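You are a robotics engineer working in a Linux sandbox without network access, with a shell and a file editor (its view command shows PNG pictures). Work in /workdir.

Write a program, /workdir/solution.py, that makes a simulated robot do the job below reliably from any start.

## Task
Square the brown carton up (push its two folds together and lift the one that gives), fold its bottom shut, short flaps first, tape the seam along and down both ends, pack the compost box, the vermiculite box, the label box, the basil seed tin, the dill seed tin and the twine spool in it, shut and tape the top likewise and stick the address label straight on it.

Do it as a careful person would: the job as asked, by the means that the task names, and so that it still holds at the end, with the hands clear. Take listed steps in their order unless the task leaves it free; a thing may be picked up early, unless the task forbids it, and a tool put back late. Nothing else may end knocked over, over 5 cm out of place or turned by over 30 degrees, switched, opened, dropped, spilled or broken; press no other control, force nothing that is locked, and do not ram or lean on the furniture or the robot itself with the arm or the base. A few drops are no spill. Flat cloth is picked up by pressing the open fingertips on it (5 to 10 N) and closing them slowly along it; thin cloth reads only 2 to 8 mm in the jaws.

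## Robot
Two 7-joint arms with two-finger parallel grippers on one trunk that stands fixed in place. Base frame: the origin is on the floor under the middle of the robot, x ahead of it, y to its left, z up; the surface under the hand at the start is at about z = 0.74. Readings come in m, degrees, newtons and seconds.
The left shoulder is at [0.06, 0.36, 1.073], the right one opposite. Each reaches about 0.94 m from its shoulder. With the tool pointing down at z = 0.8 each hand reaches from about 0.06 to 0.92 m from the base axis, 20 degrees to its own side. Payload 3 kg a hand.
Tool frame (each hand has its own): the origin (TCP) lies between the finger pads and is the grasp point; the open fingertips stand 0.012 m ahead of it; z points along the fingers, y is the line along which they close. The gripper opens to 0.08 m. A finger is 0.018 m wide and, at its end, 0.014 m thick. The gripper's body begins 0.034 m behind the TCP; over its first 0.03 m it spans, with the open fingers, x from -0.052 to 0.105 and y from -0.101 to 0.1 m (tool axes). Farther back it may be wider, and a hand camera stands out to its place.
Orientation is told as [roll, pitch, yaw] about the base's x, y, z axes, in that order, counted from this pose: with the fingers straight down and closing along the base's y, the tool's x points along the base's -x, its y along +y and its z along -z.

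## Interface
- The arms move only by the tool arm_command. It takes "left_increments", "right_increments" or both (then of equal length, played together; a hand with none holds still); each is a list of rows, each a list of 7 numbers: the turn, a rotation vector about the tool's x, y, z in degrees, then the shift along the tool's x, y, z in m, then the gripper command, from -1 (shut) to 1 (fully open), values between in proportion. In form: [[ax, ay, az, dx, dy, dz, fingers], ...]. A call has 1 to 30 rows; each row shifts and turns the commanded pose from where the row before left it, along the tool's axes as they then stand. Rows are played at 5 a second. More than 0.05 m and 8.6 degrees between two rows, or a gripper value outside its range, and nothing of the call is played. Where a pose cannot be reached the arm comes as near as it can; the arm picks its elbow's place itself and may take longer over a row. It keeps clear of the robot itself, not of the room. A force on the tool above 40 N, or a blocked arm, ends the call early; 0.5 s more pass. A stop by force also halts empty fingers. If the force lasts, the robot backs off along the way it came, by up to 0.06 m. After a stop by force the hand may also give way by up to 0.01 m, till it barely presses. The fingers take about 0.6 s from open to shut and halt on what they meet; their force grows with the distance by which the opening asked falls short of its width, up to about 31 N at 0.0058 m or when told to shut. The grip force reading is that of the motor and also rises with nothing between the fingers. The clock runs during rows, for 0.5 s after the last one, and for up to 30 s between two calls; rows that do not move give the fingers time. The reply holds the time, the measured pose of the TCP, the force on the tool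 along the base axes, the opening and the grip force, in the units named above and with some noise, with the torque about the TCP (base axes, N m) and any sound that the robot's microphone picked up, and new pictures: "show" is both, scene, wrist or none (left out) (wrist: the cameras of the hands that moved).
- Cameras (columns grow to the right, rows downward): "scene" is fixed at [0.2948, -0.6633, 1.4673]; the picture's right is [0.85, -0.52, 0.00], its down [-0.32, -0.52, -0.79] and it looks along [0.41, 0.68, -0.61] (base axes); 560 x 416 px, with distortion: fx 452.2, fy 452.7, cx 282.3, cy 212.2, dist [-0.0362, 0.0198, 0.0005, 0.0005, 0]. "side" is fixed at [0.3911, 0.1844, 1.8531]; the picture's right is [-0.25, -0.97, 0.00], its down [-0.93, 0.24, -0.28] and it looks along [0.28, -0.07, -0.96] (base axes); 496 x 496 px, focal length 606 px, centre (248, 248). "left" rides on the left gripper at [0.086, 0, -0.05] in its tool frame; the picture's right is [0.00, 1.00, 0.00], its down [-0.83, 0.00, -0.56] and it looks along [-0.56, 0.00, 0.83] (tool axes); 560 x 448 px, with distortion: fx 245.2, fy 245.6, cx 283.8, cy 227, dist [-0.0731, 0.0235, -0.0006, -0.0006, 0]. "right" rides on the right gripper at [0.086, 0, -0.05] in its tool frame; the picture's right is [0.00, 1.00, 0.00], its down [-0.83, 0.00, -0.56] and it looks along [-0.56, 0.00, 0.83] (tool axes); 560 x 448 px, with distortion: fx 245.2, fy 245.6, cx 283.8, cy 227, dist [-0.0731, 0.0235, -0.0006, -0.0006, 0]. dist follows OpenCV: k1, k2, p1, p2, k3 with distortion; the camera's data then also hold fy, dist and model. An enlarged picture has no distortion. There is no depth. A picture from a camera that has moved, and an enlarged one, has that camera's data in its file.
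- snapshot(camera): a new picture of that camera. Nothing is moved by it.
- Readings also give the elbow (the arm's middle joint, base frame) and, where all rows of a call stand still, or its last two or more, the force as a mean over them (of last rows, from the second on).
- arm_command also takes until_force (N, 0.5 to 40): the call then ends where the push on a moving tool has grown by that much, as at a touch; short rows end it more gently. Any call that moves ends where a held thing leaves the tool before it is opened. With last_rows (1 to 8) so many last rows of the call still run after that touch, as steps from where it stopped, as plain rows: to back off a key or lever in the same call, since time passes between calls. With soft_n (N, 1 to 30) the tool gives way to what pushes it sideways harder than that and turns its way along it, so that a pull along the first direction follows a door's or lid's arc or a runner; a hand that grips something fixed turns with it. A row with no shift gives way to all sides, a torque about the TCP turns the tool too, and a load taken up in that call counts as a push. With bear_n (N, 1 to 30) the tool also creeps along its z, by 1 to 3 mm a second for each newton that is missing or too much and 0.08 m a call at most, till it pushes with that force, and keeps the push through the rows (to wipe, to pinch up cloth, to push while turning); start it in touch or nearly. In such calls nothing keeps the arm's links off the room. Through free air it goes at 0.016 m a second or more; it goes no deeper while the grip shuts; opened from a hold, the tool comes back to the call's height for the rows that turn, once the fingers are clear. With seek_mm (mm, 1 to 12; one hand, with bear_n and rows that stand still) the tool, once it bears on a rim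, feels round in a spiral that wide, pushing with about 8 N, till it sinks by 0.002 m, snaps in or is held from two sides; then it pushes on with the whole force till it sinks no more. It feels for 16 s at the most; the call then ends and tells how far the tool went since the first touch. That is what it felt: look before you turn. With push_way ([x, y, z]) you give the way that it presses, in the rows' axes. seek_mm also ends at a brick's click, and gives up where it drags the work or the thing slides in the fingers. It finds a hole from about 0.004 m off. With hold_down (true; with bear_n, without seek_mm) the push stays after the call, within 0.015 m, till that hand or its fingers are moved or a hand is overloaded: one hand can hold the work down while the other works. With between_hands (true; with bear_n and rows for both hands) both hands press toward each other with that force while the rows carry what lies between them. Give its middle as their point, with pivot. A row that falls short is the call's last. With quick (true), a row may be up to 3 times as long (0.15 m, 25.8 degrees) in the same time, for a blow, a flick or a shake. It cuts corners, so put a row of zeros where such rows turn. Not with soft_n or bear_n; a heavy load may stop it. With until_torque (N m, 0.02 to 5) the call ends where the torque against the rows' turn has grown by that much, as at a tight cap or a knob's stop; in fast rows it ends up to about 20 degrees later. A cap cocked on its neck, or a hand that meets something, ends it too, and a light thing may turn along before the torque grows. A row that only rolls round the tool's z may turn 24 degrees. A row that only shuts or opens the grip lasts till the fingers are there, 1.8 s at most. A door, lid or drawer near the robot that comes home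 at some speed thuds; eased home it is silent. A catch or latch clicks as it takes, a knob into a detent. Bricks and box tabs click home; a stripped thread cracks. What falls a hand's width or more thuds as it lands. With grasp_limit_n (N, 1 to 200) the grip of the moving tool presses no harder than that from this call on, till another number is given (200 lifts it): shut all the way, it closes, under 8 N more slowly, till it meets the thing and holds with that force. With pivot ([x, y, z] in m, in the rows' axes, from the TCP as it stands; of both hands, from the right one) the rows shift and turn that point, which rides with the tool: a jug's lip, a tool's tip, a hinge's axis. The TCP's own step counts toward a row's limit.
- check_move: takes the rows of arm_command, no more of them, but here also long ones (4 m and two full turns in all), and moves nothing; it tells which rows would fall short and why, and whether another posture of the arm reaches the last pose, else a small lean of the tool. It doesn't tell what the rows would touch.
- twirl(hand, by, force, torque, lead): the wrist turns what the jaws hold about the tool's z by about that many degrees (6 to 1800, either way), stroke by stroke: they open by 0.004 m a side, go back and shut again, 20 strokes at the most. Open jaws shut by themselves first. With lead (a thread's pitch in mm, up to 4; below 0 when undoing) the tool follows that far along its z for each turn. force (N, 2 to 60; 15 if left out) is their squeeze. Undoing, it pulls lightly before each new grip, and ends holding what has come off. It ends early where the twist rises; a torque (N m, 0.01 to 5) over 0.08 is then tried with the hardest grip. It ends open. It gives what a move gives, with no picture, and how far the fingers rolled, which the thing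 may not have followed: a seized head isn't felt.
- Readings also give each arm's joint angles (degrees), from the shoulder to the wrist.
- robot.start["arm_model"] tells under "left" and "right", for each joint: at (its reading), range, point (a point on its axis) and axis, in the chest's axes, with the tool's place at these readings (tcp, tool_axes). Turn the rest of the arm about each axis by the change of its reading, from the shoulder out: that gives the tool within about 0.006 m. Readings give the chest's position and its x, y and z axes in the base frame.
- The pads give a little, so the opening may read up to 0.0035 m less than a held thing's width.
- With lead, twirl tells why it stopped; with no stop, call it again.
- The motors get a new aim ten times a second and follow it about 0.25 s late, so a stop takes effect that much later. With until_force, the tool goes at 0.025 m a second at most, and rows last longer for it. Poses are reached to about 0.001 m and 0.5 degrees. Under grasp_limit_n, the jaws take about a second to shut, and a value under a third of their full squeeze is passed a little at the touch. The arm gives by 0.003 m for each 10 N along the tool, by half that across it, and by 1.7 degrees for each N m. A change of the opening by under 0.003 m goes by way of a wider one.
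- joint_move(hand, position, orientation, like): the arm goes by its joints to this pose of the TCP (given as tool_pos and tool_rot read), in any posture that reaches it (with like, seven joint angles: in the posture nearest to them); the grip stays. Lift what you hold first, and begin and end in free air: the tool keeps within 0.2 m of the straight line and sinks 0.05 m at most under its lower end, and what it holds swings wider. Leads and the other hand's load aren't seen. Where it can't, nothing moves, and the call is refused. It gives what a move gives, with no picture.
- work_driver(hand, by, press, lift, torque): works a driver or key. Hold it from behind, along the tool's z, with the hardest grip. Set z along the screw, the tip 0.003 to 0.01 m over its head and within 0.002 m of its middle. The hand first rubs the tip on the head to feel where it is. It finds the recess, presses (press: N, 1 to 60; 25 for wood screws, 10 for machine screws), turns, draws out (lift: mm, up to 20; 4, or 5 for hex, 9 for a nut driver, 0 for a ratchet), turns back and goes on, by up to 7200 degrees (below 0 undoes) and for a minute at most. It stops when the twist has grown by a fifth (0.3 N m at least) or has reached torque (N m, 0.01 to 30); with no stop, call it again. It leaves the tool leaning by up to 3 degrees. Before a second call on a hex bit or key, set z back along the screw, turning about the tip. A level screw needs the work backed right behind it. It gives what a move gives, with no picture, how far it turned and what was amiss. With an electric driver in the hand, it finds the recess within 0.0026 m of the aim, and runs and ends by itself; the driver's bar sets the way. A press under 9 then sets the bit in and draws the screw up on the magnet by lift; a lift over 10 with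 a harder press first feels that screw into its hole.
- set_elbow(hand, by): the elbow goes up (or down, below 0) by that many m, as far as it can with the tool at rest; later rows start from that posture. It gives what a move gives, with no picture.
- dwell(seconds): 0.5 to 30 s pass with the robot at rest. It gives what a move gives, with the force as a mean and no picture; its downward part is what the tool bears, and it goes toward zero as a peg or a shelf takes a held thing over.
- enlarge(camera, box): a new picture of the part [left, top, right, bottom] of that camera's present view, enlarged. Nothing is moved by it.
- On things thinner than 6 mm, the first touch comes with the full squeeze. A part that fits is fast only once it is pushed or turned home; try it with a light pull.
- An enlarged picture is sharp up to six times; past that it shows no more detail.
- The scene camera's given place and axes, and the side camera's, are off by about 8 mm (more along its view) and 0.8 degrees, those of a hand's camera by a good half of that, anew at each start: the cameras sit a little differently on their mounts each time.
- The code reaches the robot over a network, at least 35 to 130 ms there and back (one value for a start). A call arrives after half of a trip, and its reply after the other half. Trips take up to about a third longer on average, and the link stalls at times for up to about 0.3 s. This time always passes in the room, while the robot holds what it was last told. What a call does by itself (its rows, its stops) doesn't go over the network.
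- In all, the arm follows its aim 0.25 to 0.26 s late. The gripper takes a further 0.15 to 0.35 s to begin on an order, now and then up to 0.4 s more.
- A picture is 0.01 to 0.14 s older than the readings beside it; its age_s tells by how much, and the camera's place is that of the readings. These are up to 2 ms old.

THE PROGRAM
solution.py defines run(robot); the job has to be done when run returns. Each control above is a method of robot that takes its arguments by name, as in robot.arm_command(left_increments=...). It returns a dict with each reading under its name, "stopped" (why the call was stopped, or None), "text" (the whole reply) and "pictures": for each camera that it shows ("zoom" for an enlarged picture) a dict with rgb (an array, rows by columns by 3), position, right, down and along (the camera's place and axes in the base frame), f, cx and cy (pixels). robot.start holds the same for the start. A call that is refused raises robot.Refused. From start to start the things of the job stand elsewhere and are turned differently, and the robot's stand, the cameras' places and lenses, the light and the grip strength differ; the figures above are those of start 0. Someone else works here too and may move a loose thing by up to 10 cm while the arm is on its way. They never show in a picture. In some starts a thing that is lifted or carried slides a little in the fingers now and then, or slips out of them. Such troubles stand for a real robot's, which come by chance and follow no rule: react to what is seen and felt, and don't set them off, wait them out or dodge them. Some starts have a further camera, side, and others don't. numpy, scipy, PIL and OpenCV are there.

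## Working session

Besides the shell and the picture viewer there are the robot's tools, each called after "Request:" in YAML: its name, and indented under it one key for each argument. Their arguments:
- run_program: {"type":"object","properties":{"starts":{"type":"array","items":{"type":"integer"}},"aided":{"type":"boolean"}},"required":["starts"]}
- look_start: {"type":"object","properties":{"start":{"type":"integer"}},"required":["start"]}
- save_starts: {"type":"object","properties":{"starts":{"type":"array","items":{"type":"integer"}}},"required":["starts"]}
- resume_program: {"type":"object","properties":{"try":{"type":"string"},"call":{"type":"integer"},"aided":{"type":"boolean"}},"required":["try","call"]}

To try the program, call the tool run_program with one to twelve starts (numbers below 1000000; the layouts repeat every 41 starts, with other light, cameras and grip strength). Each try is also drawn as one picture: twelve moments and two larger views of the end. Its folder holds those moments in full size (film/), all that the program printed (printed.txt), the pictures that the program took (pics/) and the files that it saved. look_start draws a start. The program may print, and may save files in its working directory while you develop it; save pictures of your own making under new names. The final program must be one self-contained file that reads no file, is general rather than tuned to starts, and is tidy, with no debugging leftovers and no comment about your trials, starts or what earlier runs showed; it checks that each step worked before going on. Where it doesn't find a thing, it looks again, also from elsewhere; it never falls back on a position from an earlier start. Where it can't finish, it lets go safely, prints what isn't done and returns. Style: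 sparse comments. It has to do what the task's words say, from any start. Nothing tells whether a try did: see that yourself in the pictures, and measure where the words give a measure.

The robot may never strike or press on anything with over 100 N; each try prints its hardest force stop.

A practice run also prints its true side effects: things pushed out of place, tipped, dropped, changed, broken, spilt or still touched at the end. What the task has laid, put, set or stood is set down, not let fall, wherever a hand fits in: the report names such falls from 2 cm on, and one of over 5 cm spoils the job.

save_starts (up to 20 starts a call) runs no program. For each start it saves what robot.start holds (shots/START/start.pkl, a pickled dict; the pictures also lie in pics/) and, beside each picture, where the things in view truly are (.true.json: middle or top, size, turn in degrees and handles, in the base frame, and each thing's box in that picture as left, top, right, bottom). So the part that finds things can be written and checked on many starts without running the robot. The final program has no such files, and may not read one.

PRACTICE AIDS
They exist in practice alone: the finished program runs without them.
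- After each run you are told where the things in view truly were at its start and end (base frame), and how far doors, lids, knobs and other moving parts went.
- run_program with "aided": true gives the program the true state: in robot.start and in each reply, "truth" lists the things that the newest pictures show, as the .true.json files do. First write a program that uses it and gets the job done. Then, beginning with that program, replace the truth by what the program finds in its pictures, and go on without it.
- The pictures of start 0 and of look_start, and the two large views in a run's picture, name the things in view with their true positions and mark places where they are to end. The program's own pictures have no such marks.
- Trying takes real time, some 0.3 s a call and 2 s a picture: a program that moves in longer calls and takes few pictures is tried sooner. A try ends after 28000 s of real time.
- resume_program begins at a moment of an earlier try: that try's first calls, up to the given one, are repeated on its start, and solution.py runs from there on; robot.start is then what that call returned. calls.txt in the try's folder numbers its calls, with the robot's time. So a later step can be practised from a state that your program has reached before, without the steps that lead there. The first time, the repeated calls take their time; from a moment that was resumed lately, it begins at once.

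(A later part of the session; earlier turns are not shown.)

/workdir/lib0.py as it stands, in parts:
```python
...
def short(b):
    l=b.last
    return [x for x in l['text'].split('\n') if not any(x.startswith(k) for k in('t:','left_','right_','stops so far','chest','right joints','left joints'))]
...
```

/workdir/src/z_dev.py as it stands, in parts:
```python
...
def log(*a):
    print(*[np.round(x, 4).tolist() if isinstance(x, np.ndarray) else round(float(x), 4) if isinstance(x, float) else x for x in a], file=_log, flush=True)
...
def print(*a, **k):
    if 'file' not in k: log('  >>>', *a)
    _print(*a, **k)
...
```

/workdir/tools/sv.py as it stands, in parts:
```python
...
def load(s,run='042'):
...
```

View /workdir/runs/050_start0/film.png

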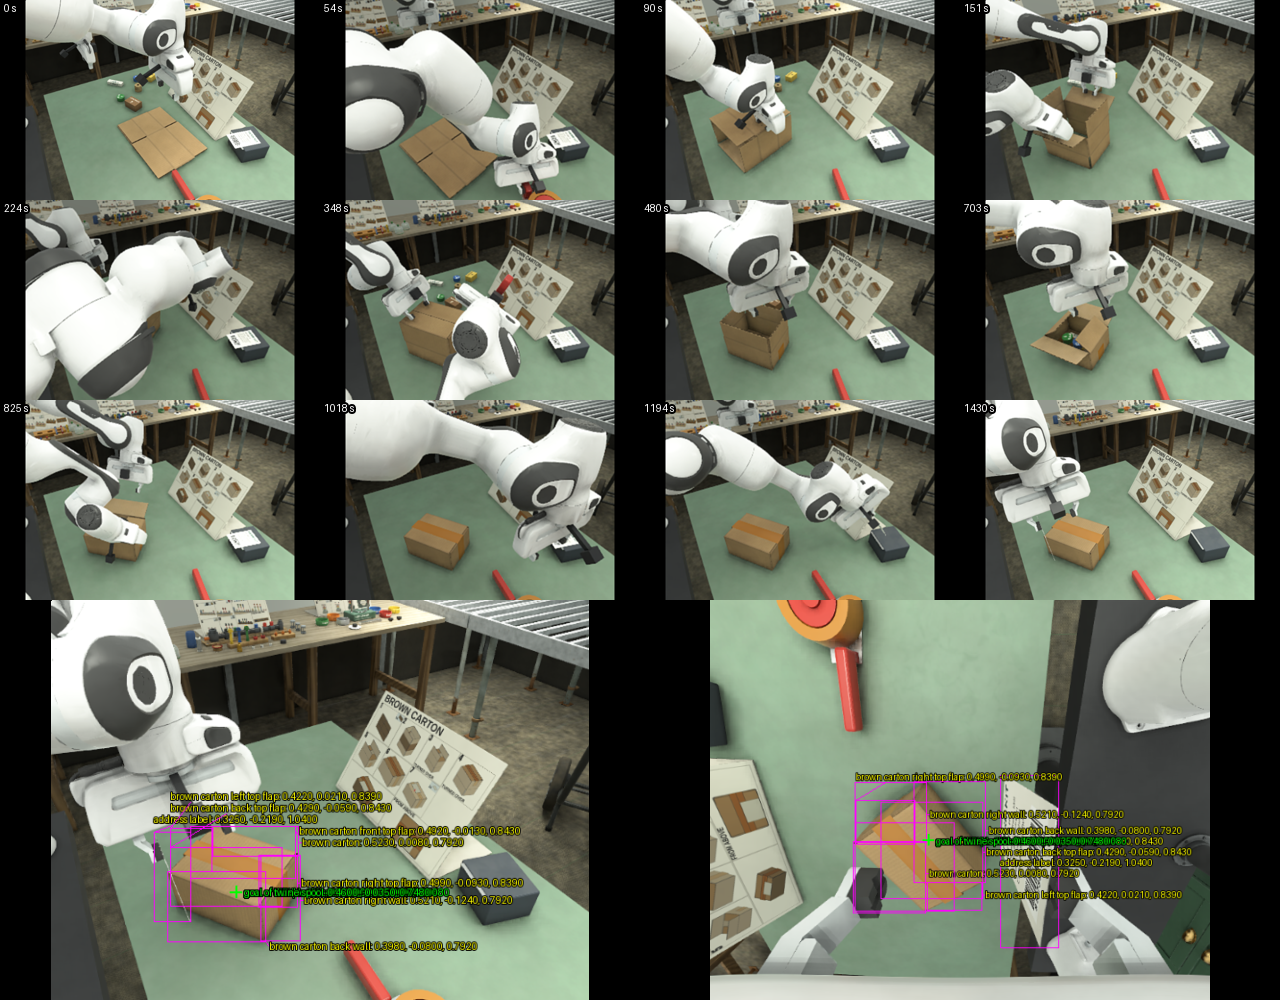

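```bash
cd /workdir
head -c 1500 runs/050_start9/calls.txt; echo; grep -n joint_move runs/050_start9/calls.txt | head -5; sed -n '150,162p' runs/050_start9/log.txt | cut -c1-220; sed -n '236,252p' runs/050_start9/log.txt | cut -c1-220 | grep -v REFUSED;  sed -n '492,520p' runs/050_start9/log.txt | cut -c1-220 | grep -v REFUSED
```

```text
1 1.2 s arm_command
2 3.1 s arm_command
3 3.2 s snapshot
4 3.4 s snapshot
5 5.4 s arm_command
6 5.5 s snapshot
7 5.7 s snapshot
8 7.9 s arm_command
9 8.0 s snapshot
10 8.1 s snapshot
11 11.2 s arm_command
12 11.3 s snapshot
13 11.4 s snapshot
14 13.7 s arm_command
15 13.8 s snapshot
16 13.9 s snapshot
17 21.7 s arm_command
18 21.8 s snapshot
19 21.9 s snapshot
20 27.1 s arm_command
21 29.7 s arm_command
22 29.8 s snapshot
23 30.7 s arm_command
24 34.0 s arm_command
25 36.6 s arm_command
26 36.8 s snapshot
27 38.2 s arm_command
28 41.9 s joint_move
29 43.8 s joint_move
30 46.1 s joint_move
31 47.6 s joint_move
32 47.7 s snapshot
33 48.9 s arm_command
34 51.2 s arm_command
35 53.0 s arm_command
36 54.4 s arm_command
37 54.5 s snapshot
38 58.5 s arm_command
39 60.6 s joint_move
40 65.2 s arm_command
41 65.3 s snapshot
42 65.4 s snapshot
43 66.8 s arm_command
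44 68.4 s arm_command
45 70.0 s arm_command
46 75.6 s arm_command
47 77.2 s arm_command
48 77.2 s snapshot
49 77.4 s snapshot
50 82.0 s arm_command
51 83.9 s arm_command
52 85.6 s arm_command
53 87.3 s arm_command
54 88.3 s arm_command
55 89.8 s arm_command
56 91.8 s arm_command
57 94.8 s arm_command
58 97.4 s arm_command
59 101.2 s arm_command
60 103.4 s arm_command
61 106.0 s arm_command
62 109.4 s arm_command
63 117.0 s dwell
64 121.0 s arm_command
65 122.2 s arm_command
66 123.2 s arm_command
67 128.7 s arm_command
68 128.8 s snapshot
69 128.9 s snapshot
70 131.5 s arm_command
71 132.7 s arm_command
72 134.3 s arm_comman
28:28 41.9 s joint_move
29:29 43.8 s joint_move
30:30 46.1 s joint_move
31:31 47.6 s joint_move
39:39 60.6 s joint_move
103 211.2 attempt:1845><lambda>:1814>seal:1626>shut_bottom:1569>press_shut:1575 |l [0.419,0.03,0.944] F[0.4,0.1,10.3] g0.080 q[-12,-3,63,150,69,4,-71]
104 213.6 4>seal:1626>shut_bottom:1569>press_shut:1576>hold_flaps:1579>press:327 |l [0.419,0.03,0.937] F[-0.4,-0.8,11.8] g0.079 q[-12,0,63,149,70,2,-73]
105 216.1 >seal:1629>take:1220>approach:1209>travel:400>steer:362>joint_move:405 |r [0.438,-0.318,1.101] F[0.3,-0.2,0.6] g0.080 q[17,-38,-11,152,-6,56,-106]
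106 218.1 >seal:1629>take:1220>approach:1209>travel:400>steer:362>joint_move:405 |r [0.414,-0.419,1.029] F[0.0,0.2,-0.1] g0.080 q[34,-56,-47,165,-58,52,-116]
   REFUSED >seal:1629>take:1220>approach:1209>travel:400>steer:362>joint_move:405 joint_move it found no way there; nothing moved
   REFUSED >seal:1629>take:1220>approach:1209>travel:400>steer:362>joint_move:405 joint_move it found no way there; nothing moved
   REFUSED >seal:1629>take:1220>approach:1209>travel:400>steer:362>joint_move:405 joint_move it found no way there; nothing moved
   REFUSED >seal:1629>take:1220>approach:1209>travel:400>steer:362>joint_move:405 joint_move it found no way there; nothing moved
   REFUSED >seal:1629>take:1220>approach:1209>travel:400>steer:362>joint_move:405 joint_move it found no way there; nothing moved
   REFUSED >seal:1629>take:1220>approach:1209>travel:400>steer:362>joint_move:405 joint_move it found no way there; nothing moved
107 223.1 5><lambda>:1814>seal:1629>take:1220>approach:1209>travel:400>steer:365 |r [0.378,-0.446,0.852] F[-0.4,-0.7,0.6] g0.080 q[32,-1,-55,157,-150,1,-31]
108 224.7 45><lambda>:1814>seal:1629>take:1220>approach:1209>travel:400>grip:323 |r [0.378,-0.446,0.851] F[0.0,-0.2,-0.2] g0.060 q[32,-1,-55,157,-150,2,-31]
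109 attempt:1845><lambda>:1814>seal:1629>take:1220>approach:1209 PIC right
163 346.3 attempt:1845><lambda>:1814>seal:1638>set_down:1271>grip:323 |r [0.377,-0.446,0.772] F[-0.1,0.4,0.4] g0.060 q[-37,15,17,156,-164,19,-15]
164 347.7 attempt:1845><lambda>:1814>seal:1638>set_down:1273 |r [0.378,-0.445,0.842] F[-0.2,0.3,0.0] g0.060 q[-37,0,18,158,-161,6,-16]
165 attempt:1845><lambda>:1814>seal:1638>set_down:1274 PIC right
    follow tape gun True [0.4217, -0.4465, 157.5757] [0.98, 0.91] err(mm,deg) [1.7, -0.5] 0.6 tilt 0 age 0 
166 351.2 ><lambda>:1814>seal:1639>rest:1092>travel:400>steer:362>joint_move:405 |r [0.377,-0.446,0.844] F[0.3,-0.7,0.3] g0.060 q[-122,10,94,162,-142,11,-47]
167 354.6 ><lambda>:1814>seal:1639>rest:1092>travel:400>steer:362>joint_move:405 |r [0.426,-0.454,1.012] F[-1.2,-0.3,0.0] g0.060 q[-140,62,122,164,-75,55,-114]
168 357.2 ><lambda>:1814>seal:1639>rest:1092>travel:400>steer:362>joint_move:405 |r [0.571,-0.454,1.069] F[0.1,-0.1,-0.1] g0.060 q[-109,29,106,126,-34,63,-86]
169 358.7 ><lambda>:1814>seal:1639>rest:1092>travel:400>steer:362>joint_move:405 |r [0.601,-0.455,1.081] F[1.6,0.1,0.9] g0.060 q[-102,6,94,117,-7,63,-95]
170 362.1 tempt:1845><lambda>:1814>seal:1639>rest:1094>unwind:420>joint_move:405 |r [0.601,-0.455,1.08] F[0.3,0.4,0.3] g0.060 q[-49,0,39,117,0,63,-100]
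    hub [-1.3, -5.4, -3.9] {'yaw': -22.0, 'tilt': 0}
370 806.1 attempt:1845><lambda>:1816>seal:1629>take:1231 |r [0.374,-0.447,0.842] F[0.2,0.7,-4.4] g0.022 q[-33,1,13,156,-159,2,-20]
371 attempt:1845><lambda>:1816>seal:1633>tape:1658>check_seat:1249 PIC right
    hub [-1.2, -5.3, -3.7] {'yaw': -22.0, 'tilt': 0}
372 808.2 ttempt:1845><lambda>:1816>seal:1633>tape:1659>steer:362>joint_move:405 |r [0.396,-0.427,1.008] F[-0.3,1.0,-3.8] g0.022 q[-38,-21,19,147,-160,-28,-3]
373 810.5 ttempt:1845><lambda>:1816>seal:1633>tape:1659>steer:362>joint_move:405 |r [0.466,-0.359,1.028] F[0.2,0.5,-4.4] g0.022 q[11,-13,-23,140,-151,-25,29]
374 812.8 ttempt:1845><lambda>:1816>seal:1633>tape:1659>steer:362>joint_move:405 |r [0.516,-0.309,1.042] F[0.0,0.0,-3.9] g0.022 q[63,-16,-70,134,-144,-21,50]
375 814.7 ttempt:1845><lambda>:1816>seal:1633>tape:1659>steer:362>joint_move:405 |r [0.573,-0.254,1.058] F[0.6,0.3,-4.5] g0.022 q[97,-18,-104,135,-100,-25,36]
376 820.0 attempt:1845><lambda>:1816>seal:1633>tape:1659>steer:365 |r [0.618,-0.182,1.043] F[0.1,0.3,-3.6] g0.022 q[118,-37,-115,136,-63,-25,22]
377 attempt:1845><lambda>:1816>seal:1633>tape:1663>check_seat:1249 PIC right
    hub [-0.9, -5.2, -2.7] {'yaw': 132.0, 'tilt': 90}
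378 822.4 attempt:1845><lambda>:1816>seal:1633>tape:1666>roll:1654 |r [0.633,-0.2,0.941] F[-0.9,-0.8,-4.8] g0.022 q[118,-64,-120,131,-68,-18,15]
379 825.4 attempt:1845><lambda>:1816>seal:1633>tape:1667>touch:333 |r [0.62,-0.185,0.943] F[-0.5,-0.6,-3.2] g0.022 q[123,-57,-123,133,-64,-24,15] 
      ! ["stopped in row 12 (right hand): the force on the tool changed by as much as was asked; the commanded pose now lies on the row's line, as far along as the tool got"]
380 827.2 attempt:1845><lambda>:1816>seal:1633>tape:1671>roll:1654 |r [0.617,-0.183,0.944] F[4.0,-3.0,-3.1] g0.022 q[123,-55,-123,136,-56,-26,9]
381 830.0 attempt:1845><lambda>:1816>seal:1633>tape:1671>roll:1654 |r [0.616,-0.183,0.986] F[2.4,-2.9,-3.4] g0.022 q[117,-54,-115,137,-58,-21,13]
```

```bash
cd /workdir; python3 - <<'P'
import re,glob,numpy as np
Q=[]
for f in glob.glob('runs/0[345]*/log.txt'):
    for l in open(f):
        if 'joint_move' in l and 'REFUSED' not in l or ('steer' in l and 'REFUSED' not in l and False):
            m=re.search(r'q\[([-\d,]+)\]',l)
            if m: Q.append(eval(m[1]))
Q=np.array(Q); print(len(Q)); print(np.sort(Q,0)[:4]); print(np.sort(Q,0)[-4:])
P
sed -n '138,150p' runs/050_start0/log.txt | cut -c1-330; echo; sed -n '436,452p' runs/050_start0/log.txt | cut -c1-250
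```

```text
344
[[-140  -77 -112   44 -160  -29 -196]
 [-125  -76 -106   57 -158  -29 -191]
 [-122  -75 -104   98 -157  -28 -187]
 [-122  -74 -104   99 -154  -26 -187]]
[[138  70 115 169 108  93  88]
 [139  71 122 170 117  95  90]
 [142  71 122 170 121 124  91]
 [145  71 124 172 124 131  92]]
94 184.6 :1845><lambda>:1814>seal:1626>shut_bottom:1563>measure:1174>travel:400 |l [0.46,0.165,1.166] F[-1.0,-0.2,0.0] g0.080 q[-52,-49,53,126,48,91,-102] |r [0.459,-0.226,1.166] F[0.5,-0.2,0.3] g0.080 q[-28,-33,33,132,30,78,-95]
95 attempt:1845><lambda>:1814>seal:1626>shut_bottom:1563>measure:1174 PIC left
96 attempt:1845><lambda>:1814>seal:1626>shut_bottom:1563>measure:1174 PIC right
    follow carton True [0.4616, -0.0306, -55.074, -0.1307, 104.7328, 92.5653, -33.347, -33.6337] [0.97, 0.82] err(mm,deg) [0.7, 0.4] -0.1 tilt 90 age 0 bbf=-35 bw=90 fbf=-35 lbf=87 lw=90 rbf=86 rw=90
97 187.5 845><lambda>:1814>seal:1626>shut_bottom:1564>fold_pair:1551>travel:400 |l [0.594,0.061,1.047] F[-0.4,0.4,0.5] g0.031 q[-86,-38,101,104,40,72,-141] |r [0.329,-0.122,1.048] F[0.1,0.5,1.2] g0.030 q[-23,-61,56,150,47,79,-33]
98 189.2 attempt:1845><lambda>:1814>seal:1626>shut_bottom:1564>fold_pair:1553 |l [0.594,0.062,0.945] F[0.3,-0.1,-0.6] g0.031 q[-91,-44,110,109,47,62,-145] |r [0.329,-0.122,0.946] F[0.0,-0.5,0.2] g0.030 q[-26,-56,71,156,59,66,-36]
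99 192.6 attempt:1845><lambda>:1814>seal:1626>shut_bottom:1564>fold_pair:1554 |l [0.551,0.032,0.98] F[1.1,0.3,0.3] g0.031 q[-103,-18,134,115,16,53,-122] |r [0.372,-0.092,0.98] F[-1.1,0.5,0.0] g0.030 q[-34,-52,72,146,54,68,-34] 
      ! ['stopped in row 10 (left hand): the arm was blocked (hand on something outside); the commanded pose is now the measured one']
  >>> Trouble: stopped in row 10 (left hand): the arm was blocked (hand on something outside).
100 194.4 attempt:1842>let_go:1825 |l [0.552,0.032,1.08] F[0.0,0.6,-0.3] g0.031 q[-98,-11,128,108,9,65,-118]
101 196.2 attempt:1842>let_go:1825 |r [0.372,-0.092,1.079] F[-0.3,-1.1,0.2] g0.030 q[-32,-55,59,139,45,81,-32]
102 199.7 attempt:1842>let_go:1836>rest:1092>travel:400 |l [0.601,0.454,1.079] F[-1.1,0.0,0.0] g0.031 q[-114,0,105,118,0,62,-100] |r [0.602,-0.454,1.082] F[0.7,-0.6,-0.4] g0.030 q[-61,0,51,117,0,63,-100]
103 203.6 attempt:1842>let_go:1836>rest:1094>unwind:420>joint_move:405 |l [0.602,0.454,1.08] F[0.4,0.0,0.3] g0.031 q[-114,0,104,117,0,63,-100]

334 717.4 attempt:1845><lambda>:1816>seal:1626>shut_top:1611>fold:1606 |r [0.457,-0.108,0.876] F[-0.2,1.5,7.6] g0.030 q[-52,-59,100,150,123,43,-78]
335 719.2 attempt:1845><lambda>:1816>seal:1626>shut_top:1611>fold:1606 |r [0.46,-0.106,0.863] F[0.3,1.8,8.1] g0.030 q[-54,-60,102,149,125,44,-79]
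336 720.6 attempt:1845><lambda>:1816>seal:1626>shut_top:1612 |l [0.576,0.044,0.953] F[-1.1,-0.3,-0.5] g0.080 q[19,24,7,102,20,68,-130]
337 722.1 attempt:1845><lambda>:1816>seal:1626>shut_top:1613>fold:1605 |l [0.597,0.082,0.976] F[-0.3,0.1,-0.5] g0.030 q[25,16,2,113,0,52,-118]
338 728.8 attempt:1845><lambda>:1816>seal:1626>shut_top:1613>fold:1606 |l [0.485,0.005,0.875] F[-2.0,-0.2,5.7] g0.030 q[20,26,12,115,32,60,-136]
339 730.6 attempt:1845><lambda>:1816>seal:1626>shut_top:1613>fold:1606 |l [0.483,0.003,0.862] F[0.7,-1.3,5.9] g0.030 q[21,27,12,115,32,58,-136]
340 733.8 attempt:1845><lambda>:1816>seal:1626>shut_top:1614 |l [0.534,0.04,0.967] F[-0.2,0.1,0.1] g0.030 q[26,13,6,117,10,55,-120]
341 736.8 attempt:1845><lambda>:1816>seal:1626>shut_top:1616 |l [0.456,0.052,0.974] F[0.3,-0.5,0.7] g0.080 q[34,-5,9,149,50,10,-60]
342 742.0 attempt:1845><lambda>:1816>seal:1626>shut_top:1617 |l [0.415,0.023,0.899] F[0.7,0.6,1.1] g0.080 q[165,-12,-119,155,22,-11,-37] 
      ! ['left hand out of reach, approached as far as the arm can: row 14 (row 14: the arm would meet the other arm; short by 0.005 m and 0.0 degrees)']
343 742.8 t:1845><lambda>:1816>seal:1626>shut_top:1619>hold_flaps:1579>press:327 |l [0.415,0.023,0.898] F[1.0,0.4,1.1] g0.080 q[165,-12,-119,155,22,-11,-37] 
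      ! ['left hand out of reach, approached as far as the arm can: row 1 (row 1: joint 1 at its end (1 is at the shoulder); short by 0.037 m and 0.0 degrees)']
  >>> Trouble: the flaps do not lie flat.
344 744.6 attempt:1842>let_go:1825 |l [0.414,0.023,0.976] F[0.3,-0.2,-0.9] g0.080 q[83,-10,-39,156,9,3,-23] 
      ! ['left hand out of reach, approached as far as the arm can: row 5 (row 5: the arm would meet the other arm; short by 0.004 m and 0.0 degrees)']
345 746.4 attempt:1842>let_go:1825 |r [0.46,-0.106,0.961] F[0.1,0.2,-0.2] g0.030 q[-43,-55,84,152,104,43,-68]
346 749.9 attempt:1842>let_go:1836>rest:1092>travel:400 |l [0.604,0.454,1.08] F[0.2,0.6,-0.2] g0.080 q[84,-6,-92,117,-7,63,-95] |r [0.6,-0.452,1.082] F[-0.7,0.5,0.0] g0.030 q[-104,-27,85,116,29,69,-121]
```

```bash
cd /workdir; python3 - <<'P'
import re,glob,numpy as np
D=[]
for f in sorted(glob.glob('runs/050*/log.txt')):
    last={}
    for l in open(f):
        for h,q in re.findall(r'\|([lr]) .*? q\[([-\d,]+)\]',l):
            q=np.array(eval(q))
            if 'joint_move' in l and h in last:
                D.append((np.abs(q-last[h]).max(),'unwind' in l,last[h].tolist(),q.tolist(),f[5:17],l.split()[0]))
            last[h]=q
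D.sort(key=lambda d:-d[0])
for d in D[:8]: print(d)
print()
for d in D:
    if d[1]: print(d)
P
grep -h -B3 -A1 'unwind:420' runs/050_start0/log.txt | head -0; grep -c . runs/050_start0/calls.txt; sed -n '102,104p' runs/050_start0/calls.txt; grep -n -A12 '^103 ' runs/050_start0/log.txt | cut -c1-250 | head -8
```

```text
(np.int64(219), False, [94, -16, -102, 136, -102, -25, 34], [105, 20, -96, 137, 117, 51, -109], '050_start9/l', '421')
(np.int64(85), False, [-37, 0, 18, 158, -161, 6, -16], [-122, 10, 94, 162, -142, 11, -47], '050_start9/l', '166')
(np.int64(82), True, [-98, 13, 92, 117, -14, 64, -90], [-20, 0, 10, 117, 0, 63, -100], '050_start0/l', '196')
(np.int64(80), False, [59, -5, -87, 158, -146, 3, -42], [37, -69, -61, 167, -78, 61, -122], '050_start9/l', '481')
(np.int64(79), True, [-98, 11, 91, 117, -12, 64, -91], [-23, 0, 12, 117, 0, 63, -100], '050_start7/l', '454')
(np.int64(78), True, [-98, 14, 92, 117, -15, 65, -89], [-24, 0, 14, 117, 0, 63, -100], '050_start0/l', '366')
(np.int64(78), True, [84, -14, -89, 116, -16, 65, -89], [6, 0, -16, 117, 0, 63, -100], '050_start13/', '629')
(np.int64(78), True, [-99, 10, 92, 117, -12, 64, -92], [-24, 0, 14, 117, 0, 63, -100], '050_start7/l', '370')

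(np.int64(82), True, [-98, 13, 92, 117, -14, 64, -90], [-20, 0, 10, 117, 0, 63, -100], '050_start0/l', '196')
(np.int64(79), True, [-98, 11, 91, 117, -12, 64, -91], [-23, 0, 12, 117, 0, 63, -100], '050_start7/l', '454')
(np.int64(78), True, [-98, 14, 92, 117, -15, 65, -89], [-24, 0, 14, 117, 0, 63, -100], '050_start0/l', '366')
(np.int64(78), True, [84, -14, -89, 116, -16, 65, -89], [6, 0, -16, 117, 0, 63, -100], '050_start13/', '629')
(np.int64(78), True, [-99, 10, 92, 117, -12, 64, -92], [-24, 0, 14, 117, 0, 63, -100], '050_start7/l', '370')
(np.int64(77), True, [-97, 11, 90, 117, -12, 63, -91], [-23, 0, 13, 117, 0, 63, -100], '050_start0/l', '438')
(np.int64(76), True, [-102, -9, 89, 117, 10, 64, -107], [-26, 0, 16, 117, 0, 63, -100], '050_start7/l', '353')
(np.int64(75), True, [-99, 9, 92, 117, -10, 63, -93], [-27, 0, 17, 117, 0, 63, -100], '050_start13/', '245')
(np.int64(75), True, [-91, 11, 85, 116, -12, 64, -91], [-19, 0, 10, 117, 0, 63, -100], '050_start9/l', '153')
(np.int64(74), True, [-104, 9, 96, 118, -9, 64, -93], [-32, 0, 22, 117, 0, 63, -100], '050_start13/', '104')
(np.int64(73), True, [-100, -12, 86, 117, 14, 64, -110], [-27, 0, 17, 117, 0, 63, -100], '050_start0/l', '349')
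(np.int64(73), True, [83, -13, -89, 117, -15, 64, -89], [10, 0, -19, 117, 0, 63, -100], '050_start0/l', '532')
(np.int64(73), True, [-99, 10, 91, 117, -11, 63, -92], [-28, 0, 18, 117, 0, 63, -100], '050_start7/l', '440')
(np.int64(73), True, [-99, 7, 92, 117, -8, 64, -94], [-29, 0, 19, 117, 0, 63, -100], '050_start9/l', '288')
(np.int64(72), True, [-99, 10, 92, 117, -11, 64, -92], [-30, 0, 20, 117, 0, 63, -100], '050_start0/l', '645')
(np.int64(72), True, [81, -9, -88, 117, -10, 63, -93], [9, 0, -19, 117, 0, 63, -100], '050_start7/l', '179')
(np.int64(70), True, [-99, 8, 91, 117, -9, 64, -93], [-31, 0, 21, 117, 0, 63, -100], '050_start0/l', '58')
(np.int64(70), True, [-103, -8, 90, 117, 9, 64, -106], [-33, 0, 23, 117, 0, 63, -100], '050_start13/', '489')
(np.int64(69), True, [-100, -11, 88, 117, 12, 64, -108], [-31, 0, 21, 118, 0, 62, -100], '050_start9/l', '316')
(np.int64(67), True, [-98, 9, 91, 117, -10, 64, -92], [-34, 0, 24, 117, 0, 63, -100], '050_start13/', '316')
(np.int64(67), True, [-98, 10, 91, 117, -11, 64, -92], [-34, 0, 24, 117, 0, 63, -100], '050_start7/l', '475')
(np.int64(66), True, [-100, 7, 92, 117, -7, 63, -95], [-36, 0, 26, 117, 0, 63, -100], '050_start0/l', '471')
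(np.int64(66), True, [-99, 10, 92, 117, -11, 64, -92], [-36, 0, 26, 117, 0, 63, -100], '050_start0/l', '566')
(np.int64(66), True, [-97, 9, 90, 117, -10, 63, -93], [-34, 0, 24, 117, 0, 63, -100], '050_start13/', '163')
(np.int64(66), True, [-97, 6, 89, 117, -6, 64, -95], [-33, 0, 23, 117, 0, 63, -100], '050_start7/l', '518')
(np.int64(62), True, [84, -6, -92, 117, -7, 63, -95], [22, 0, -32, 117, 0, 63, -100], '050_start0/l', '347')
(np.int64(62), True, [-99, 10, 92, 117, -11, 64, -92], [-40, 0, 30, 117, 0, 63, -100], '050_start7/l', '540')
(np.int64(61), True, [-96, 5, 87, 117, -6, 64, -96], [-36, 0, 26, 117, 0, 63, -100], '050_start7/l', '593')
(np.int64(59), True, [-98, 9, 90, 117, -10, 63, -93], [-42, 0, 31, 117, 0, 63, -100], '050_start7/l', '520')
(np.int64(55), True, [-102, 6, 94, 117, -7, 63, -95], [-49, 0, 39, 117, 0, 63, -100], '050_start9/l', '170')
(np.int64(53), True, [-120, 1, 111, 117, -1, 63, -99], [-68, 0, 58, 117, 0, 63, -100], '050_start9/l', '184')
(np.int64(52), True, [-102, 7, 94, 118, -8, 63, -94], [-52, 0, 42, 117, 0, 63, -100], '050_start9/l', '360')
(np.int64(48), True, [-107, 3, 98, 118, -4, 62, -98], [-60, 0, 50, 117, 0, 63, -100], '050_start9/l', '195')
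(np.int64(47), True, [-112, 1, 102, 117, -1, 63, -100], [-65, 0, 55, 117, 0, 63, -100], '050_start0/l', '451')
(np.int64(45), True, [-98, 5, 90, 117, -5, 63, -96], [-55, 0, 45, 117, 0, 63, -100], '050_start0/l', '149')
(np.int64(43), True, [80, -4, -88, 117, -5, 63, -96], [37, 0, -47, 117, 0, 63, -100], '050_start9/l', '314')
(np.int64(36), True, [-92, 3, 83, 117, -3, 63, -98], [-57, 0, 47, 117, 0, 63, -100], '050_start7/l', '595')
(np.int64(35), True, [-105, 2, 95, 117, -2, 63, -99], [-70, 0, 61, 117, 0, 63, -100], '050_start0/l', '546')
(np.int64(32), True, [-93, -2, 82, 117, 2, 63, -101], [-61, 0, 52, 117, 0, 63, -100], '050_start0/l', '476')
(np.int64(22), True, [66, 0, -76, 117, 0, 63, -100], [44, 0, -54, 117, 0, 63, -100], '050_start7/l', '351')
(np.int64(14), True, [-116, 1, 106, 117, -1, 63, -100], [-102, -1, 92, 117, 1, 63, -101], '050_start0/l', '472')
(np.int64(11), True, [-110, -2, 100, 117, 2, 63, -102], [-99, -1, 89, 117, 1, 63, -100], '050_start0/l', '109')
(np.int64(1), True, [-114, 0, 105, 118, 0, 62, -100], [-114, 0, 104, 117, 0, 63, -100], '050_start0/l', '103')
(np.int64(1), True, [-37, 0, 27, 118, 1, 62, -101], [-37, 0, 27, 117, 0, 63, -100], '050_start0/l', '210')
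(np.int64(1), True, [-122, 1, 112, 117, 0, 63, -100], [-122, 0, 112, 117, 0, 63, -100], '050_start0/l', '233')
(np.int64(1), True, [-57, 0, 47, 118, 0, 63, -100], [-57, 0, 47, 117, 0, 63, -100], '050_start0/l', '605')
(np.int64(1), True, [-42, 0, 32, 117, -1, 63, -100], [-42, 0, 32, 117, 0, 63, -100], '050_start0/l', '684')
(np.int64(1), True, [-47, -1, 36, 118, 1, 63, -100], [-46, 0, 36, 117, 0, 63, -100], '050_start0/l', '685')
(np.int64(1), True, [18, 0, -28, 118, 0, 63, -100], [18, 0, -28, 117, 0, 63, -100], '050_start13/', '194')
(np.int64(1), True, [19, 0, -30, 116, 0, 63, -100], [20, 0, -30, 117, 0, 63, -100], '050_start13/', '265')
(np.int64(1), True, [23, 0, -33, 118, 0, 62, -100], [23, 0, -33, 117, 0, 63, -100], '050_start13/', '329')
(np.int64(1), True, [-125, 0, 115, 117, 0, 64, -100], [-125, 0, 115, 117, 0, 63, -100], '050_start13/', '360')
(np.int64(1), True, [-36, 0, 26, 116, 0, 63, -100], [-36, 0, 26, 117, 0, 63, -100], '050_start13/', '450')
(np.int64(1), True, [27, 0, -37, 117, 0, 63, -99], [27, 0, -37, 117, 0, 63, -100], '050_start13/', '551')
(np.int64(1), True, [36, 0, -47, 117, 0, 63, -100], [36, 0, -46, 117, 0, 63, -100], '050_start13/', '585')
(np.int64(1), True, [36, 1, -46, 117, 0, 63, -100], [36, 0, -46, 117, 0, 63, -100], '050_start9/l', '39')
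(np.int64(1), True, [-48, 0, 38, 118, 1, 62, -100], [-48, 0, 38, 117, 0, 63, -100], '050_start9/l', '218')
(np.int64(0), True, [-61, 0, 51, 117, 0, 63, -100], [-61, 0, 51, 117, 0, 63, -100], '050_start0/l', '104')
(np.int64(0), True, [-42, 0, 32, 117, 0, 63, -100], [-42, 0, 32, 117, 0, 63, -100], '050_start0/l', '247')
(np.int64(0), True, [-39, 0, 29, 117, 0, 63, -100], [-39, 0, 29, 117, 0, 63, -100], '050_start0/l', '690')
(np.int64(0), True, [18, 0, -28, 117, 0, 63, -100], [18, 0, -28, 117, 0, 63, -100], '050_start13/', '178')
(np.int64(0), True, [21, 0, -31, 117, 0, 63, -100], [21, 0, -31, 117, 0, 63, -100], '050_start13/', '258')
(np.int64(0), True, [-120, 0, 110, 117, 0, 63, -100], [-120, 0, 110, 117, 0, 63, -100], '050_start13/', '349')
(np.int64(0), True, [-42, 0, 32, 117, 0, 63, -100], [-42, 0, 32, 117, 0, 63, -100], '050_start13/', '374')
(np.int64(0), True, [-39, 0, 29, 117, 0, 63, -100], [-39, 0, 29, 117, 0, 63, -100], '050_start13/', '445')
(np.int64(0), True, [-37, 0, 27, 117, 0, 63, -100], [-37, 0, 27, 117, 0, 63, -100], '050_start7/l', '233')
(np.int64(0), True, [-72, 0, 62, 117, 0, 63, -100], [-72, 0, 62, 117, 0, 63, -100], '050_start7/l', '394')
(np.int64(0), True, [24, 0, -34, 117, 0, 63, -100], [24, 0, -34, 117, 0, 63, -100], '050_start9/l', '205')
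723
102 199.7 s arm_command
103 203.6 s joint_move
104 206.6 s joint_move
150:103 203.6 attempt:1842>let_go:1836>rest:1094>unwind:420>joint_move:405 |l [0.602,0.454,1.08] F[0.4,0.0,0.3] g0.031 q[-114,0,104,117,0,63,-100]
151-104 206.6 attempt:1842>let_go:1836>rest:1094>unwind:420>joint_move:405 |r [0.6,-0.455,1.081] F[0.0,0.1,0.0] g0.030 q[-61,0,51,117,0,63,-100]
152-105 209.0 attempt:1844>measure:1174>travel:400 |l [0.463,0.164,1.166] F[0.2,-0.3,1.0] g0.080 q[-114,30,143,130,-8,69,-55] |r [0.461,-0.224,1.165] F[0.1,1.0,0.7] g0.080 q[-40,-38,42,130,37,83,-101]
153-106 attempt:1844>measure:1174 PIC left
154-107 attempt:1844>measure:1174 PIC right
155-    follow carton False [0.4616, -0.0306, -55.074, -0.1307, 104.7328, 92.5653, -33.347, -33.6337] [0.06, 0.04] err(mm,deg) [31.5, 17.4] -0.1 tilt 90 age 0 bbf=-27 bw=91 fbf=-27 lbf=87 lw=89 rbf=86 rw=89
156-    find carton True [0.558, 0.0378, -55.5444, 0.5819, 103.7945, 98.4971, -26.0038, -26.5064] [0.94, 0.79] err(mm,deg) [2.1, -2.2] -0.5 tilt 90 age 0 bbf=-27 bw=91 fbf=-27 lbf=87 lw=89 rbf=86 rw=89
157-108 212.3 attempt:1844>measure:1185>settle:1098>rest:1092>travel:400 |l [0.602,0.457,1.08] F[1.4,0.6,0.6] g0.080 q[-110,-2,100,117,2,63,-102]
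```

```bash
cd /workdir; cat > tools/arm2.py <<'P'
"""arm-arm distance with capsules"""
import pickle,numpy as np
from scipy.spatial.transform import Rotation
AM=pickle.load(open('/workdir/shots/0/start.pkl','rb'))['arm_model']
def chain(h,q):
    m=AM[h]; R=np.eye(3); t=np.array([0,0,1.073]); P=[];A=[]
    for i in range(7):
        a=np.array(m['axis'][i],float); a/=np.linalg.norm(a); p=np.array(m['point'][i]); P.append(R@p+t); A.append(R@a)
        Q=Rotation.from_rotvec(a*np.radians(q[i]-m['at'][i])).as_matrix(); t=t+R@(p-Q@p); R=R@Q
    return np.array(P),np.array(A),R@m['tcp']+t,R@np.transpose(m['tool_axes'])
def balls(h,q,g=.06):
    P,A,p,R=chain(h,q); o=[]
    def cap(name,a,b,r,n=7): o.extend((name,x,r) for x in np.linspace(a,b,n))
    T=lambda *v:p+R@np.array(v)
    S=np.array([.06,.36*(1 if h=='left' else -1),1.073]); W=P[5]-A[5]*((P[5]-p)@A[5]); E=P[3]-A[3]*((P[3]-S)@A[3])
    cap('upper',S,E,.07);cap('elbow',E-.05*A[3],E+.05*A[3],.07,3);cap('fore',E,W,.06,12);cap('w6',W-.05*A[5],W+.05*A[5],.055,4)
    cap('w7',T(0,0,-.25),T(0,0,-.14),.048,5);cap('body',T(0,-.075,-.065),T(0,.075,-.065),.032,9);cap('cam',T(.04,0,-.06),T(.095,0,-.058),.016,4)
    for k in(1,-1):cap('fing',T(0,k*(g/2+.012),-.03),T(0,k*(g/2+.007),.004),.011,4)
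    return [x[0] for x in o],np.array([x[1] for x in o]),np.array([x[2] for x in o])
def gap(ql,qr,gl=.06,gr=.06):
    a,b=balls('left',ql,gl),balls('right',qr,gr); D=np.linalg.norm(a[1][:,None]-b[1],axis=-1)-a[2][:,None]-b[2]; i,j=np.unravel_index(D.argmin(),D.shape)
    return round(D[i,j],3),a[0][i],b[0][j]
if __name__=='__main__':
    import re,glob,sys
    out=[]
    for f in sorted(glob.glob(f'/workdir/runs/{sys.argv[1]}*/log.txt')):
        last={}; L=open(f).read().split('\n')
        for i,l in enumerate(L):
            m=re.findall(r'\|([lr]) .*? g([\d.]+) q\[([-\d,]+)\]',l)
            for h,g,q in m: last[h]=(np.array(eval(q),float),float(g))
            if m and len(last)==2:
                d=gap(last['l'][0],last['r'][0],last['l'][1],last['r'][1]); ev='other arm' in L[i+1]; rf='REFUSED' in L[i+1]
                if ev or d[0]<float(sys.argv[2]): print(f[14:25],l.split()[0],l.split()[2][-34:],*d,'EVENT' if ev else '','REF' if rf else '')
P
python3 tools/arm2.py 050 0.035
```

```text
050_start0/ 99 26>shut_bottom:1564>fold_pair:1554 0.034 w6 w7  
050_start0/ 156 ><lambda>:1814>seal:1629>take:1224 0.025 w6 elbow  
050_start0/ 157 :1814>seal:1629>take:1225>grip:323 0.028 w6 elbow  
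050_start0/ 341 mbda>:1816>seal:1626>shut_top:1616 0.034 body w6  
050_start0/ 342 mbda>:1816>seal:1626>shut_top:1617 0.019 fing body EVENT 
050_start0/ 343 top:1619>hold_flaps:1579>press:327 0.019 fing body  
050_start0/ 344 attempt:1842>let_go:1825 -0.0 body w6 EVENT 
050_start0/ 345 attempt:1842>let_go:1825 0.028 body body  
050_start0/ 357 _top:1593>open_top:1735>splay:1532 0.004 fing fing  
050_start0/ 385 mbda>:1816>seal:1626>shut_top:1616 0.034 body fore  
050_start0/ 386 mbda>:1816>seal:1626>shut_top:1617 0.004 w6 fore  
050_start0/ 387 top:1619>hold_flaps:1579>press:327 0.009 w6 w6  
050_start0/ 388 mbda>:1816>seal:1626>shut_top:1620 0.014 w6 w6 EVENT 
050_start0/ 389 5>settle:1098>rest:1092>travel:400 0.014 w6 w6 EVENT 
050_start0/ 559 t:1845>stick_label:1793>travel:400 0.013 fing body EVENT 
050_start0/ 560 ck_label:1793>travel:400>steer:365 0.013 fing body EVENT 
050_start0/ 561 attempt:1842>let_go:1825 0.013 fing body EVENT 
050_start0/ 562 attempt:1842>let_go:1825 0.019 body body EVENT 
050_start0/ 563 attempt:1842>let_go:1825 0.018 body w6 EVENT 
050_start0/ 564 attempt:1842>let_go:1825 0.01 body body  
050_start0/ 669 genexpr>:1168>scan:1110>travel:400 0.003 elbow elbow  
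050_start13 484 mbda>:1816>seal:1626>shut_top:1617 0.027 body body  
050_start13 485 top:1619>hold_flaps:1579>press:327 0.03 body body  
050_start7/ 344 mbda>:1816>seal:1626>shut_top:1617 0.032 body body EVENT 
050_start7/ 345 top:1619>hold_flaps:1579>press:327 0.032 body body  
050_start7/ 346 attempt:1842>let_go:1825 0.024 fing body  
050_start7/ 347 attempt:1842>let_go:1825 0.025 fing body EVENT 
050_start7/ 348 attempt:1842>let_go:1825 0.003 body w6 EVENT 
050_start7/ 349 attempt:1842>let_go:1825 0.026 fing body  
050_start7/ 361 _top:1593>open_top:1735>splay:1532 0.014 fing fing  
050_start7/ 390 mbda>:1816>seal:1626>shut_top:1617 0.013 w6 fore  
050_start7/ 391 top:1619>hold_flaps:1579>press:327 0.016 w6 fore  
050_start7/ 470 t:1845>stick_label:1793>travel:400 -0.008 fing body EVENT 
050_start7/ 472 attempt:1842>let_go:1825 0.012 fing body  
050_start7/ 535 t:1845>stick_label:1793>travel:400 0.009 fing body EVENT 
050_start7/ 537 attempt:1842>let_go:1825 0.009 fing body  
050_start9/ 309 mbda>:1816>seal:1626>shut_top:1617 0.021 fing body  
050_start9/ 310 top:1619>hold_flaps:1579>press:327 0.021 fing body  
050_start9/ 311 attempt:1842>let_go:1825 0.001 body w6 EVENT 
050_start9/ 312 attempt:1842>let_go:1825 0.026 body body  
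050_start9/ 327 _top:1593>open_top:1735>splay:1532 -0.005 fing fing  
050_start9/ 355 mbda>:1816>seal:1626>shut_top:1617 0.032 body body  
050_start9/ 356 top:1619>hold_flaps:1579>press:327 0.027 body body  
```

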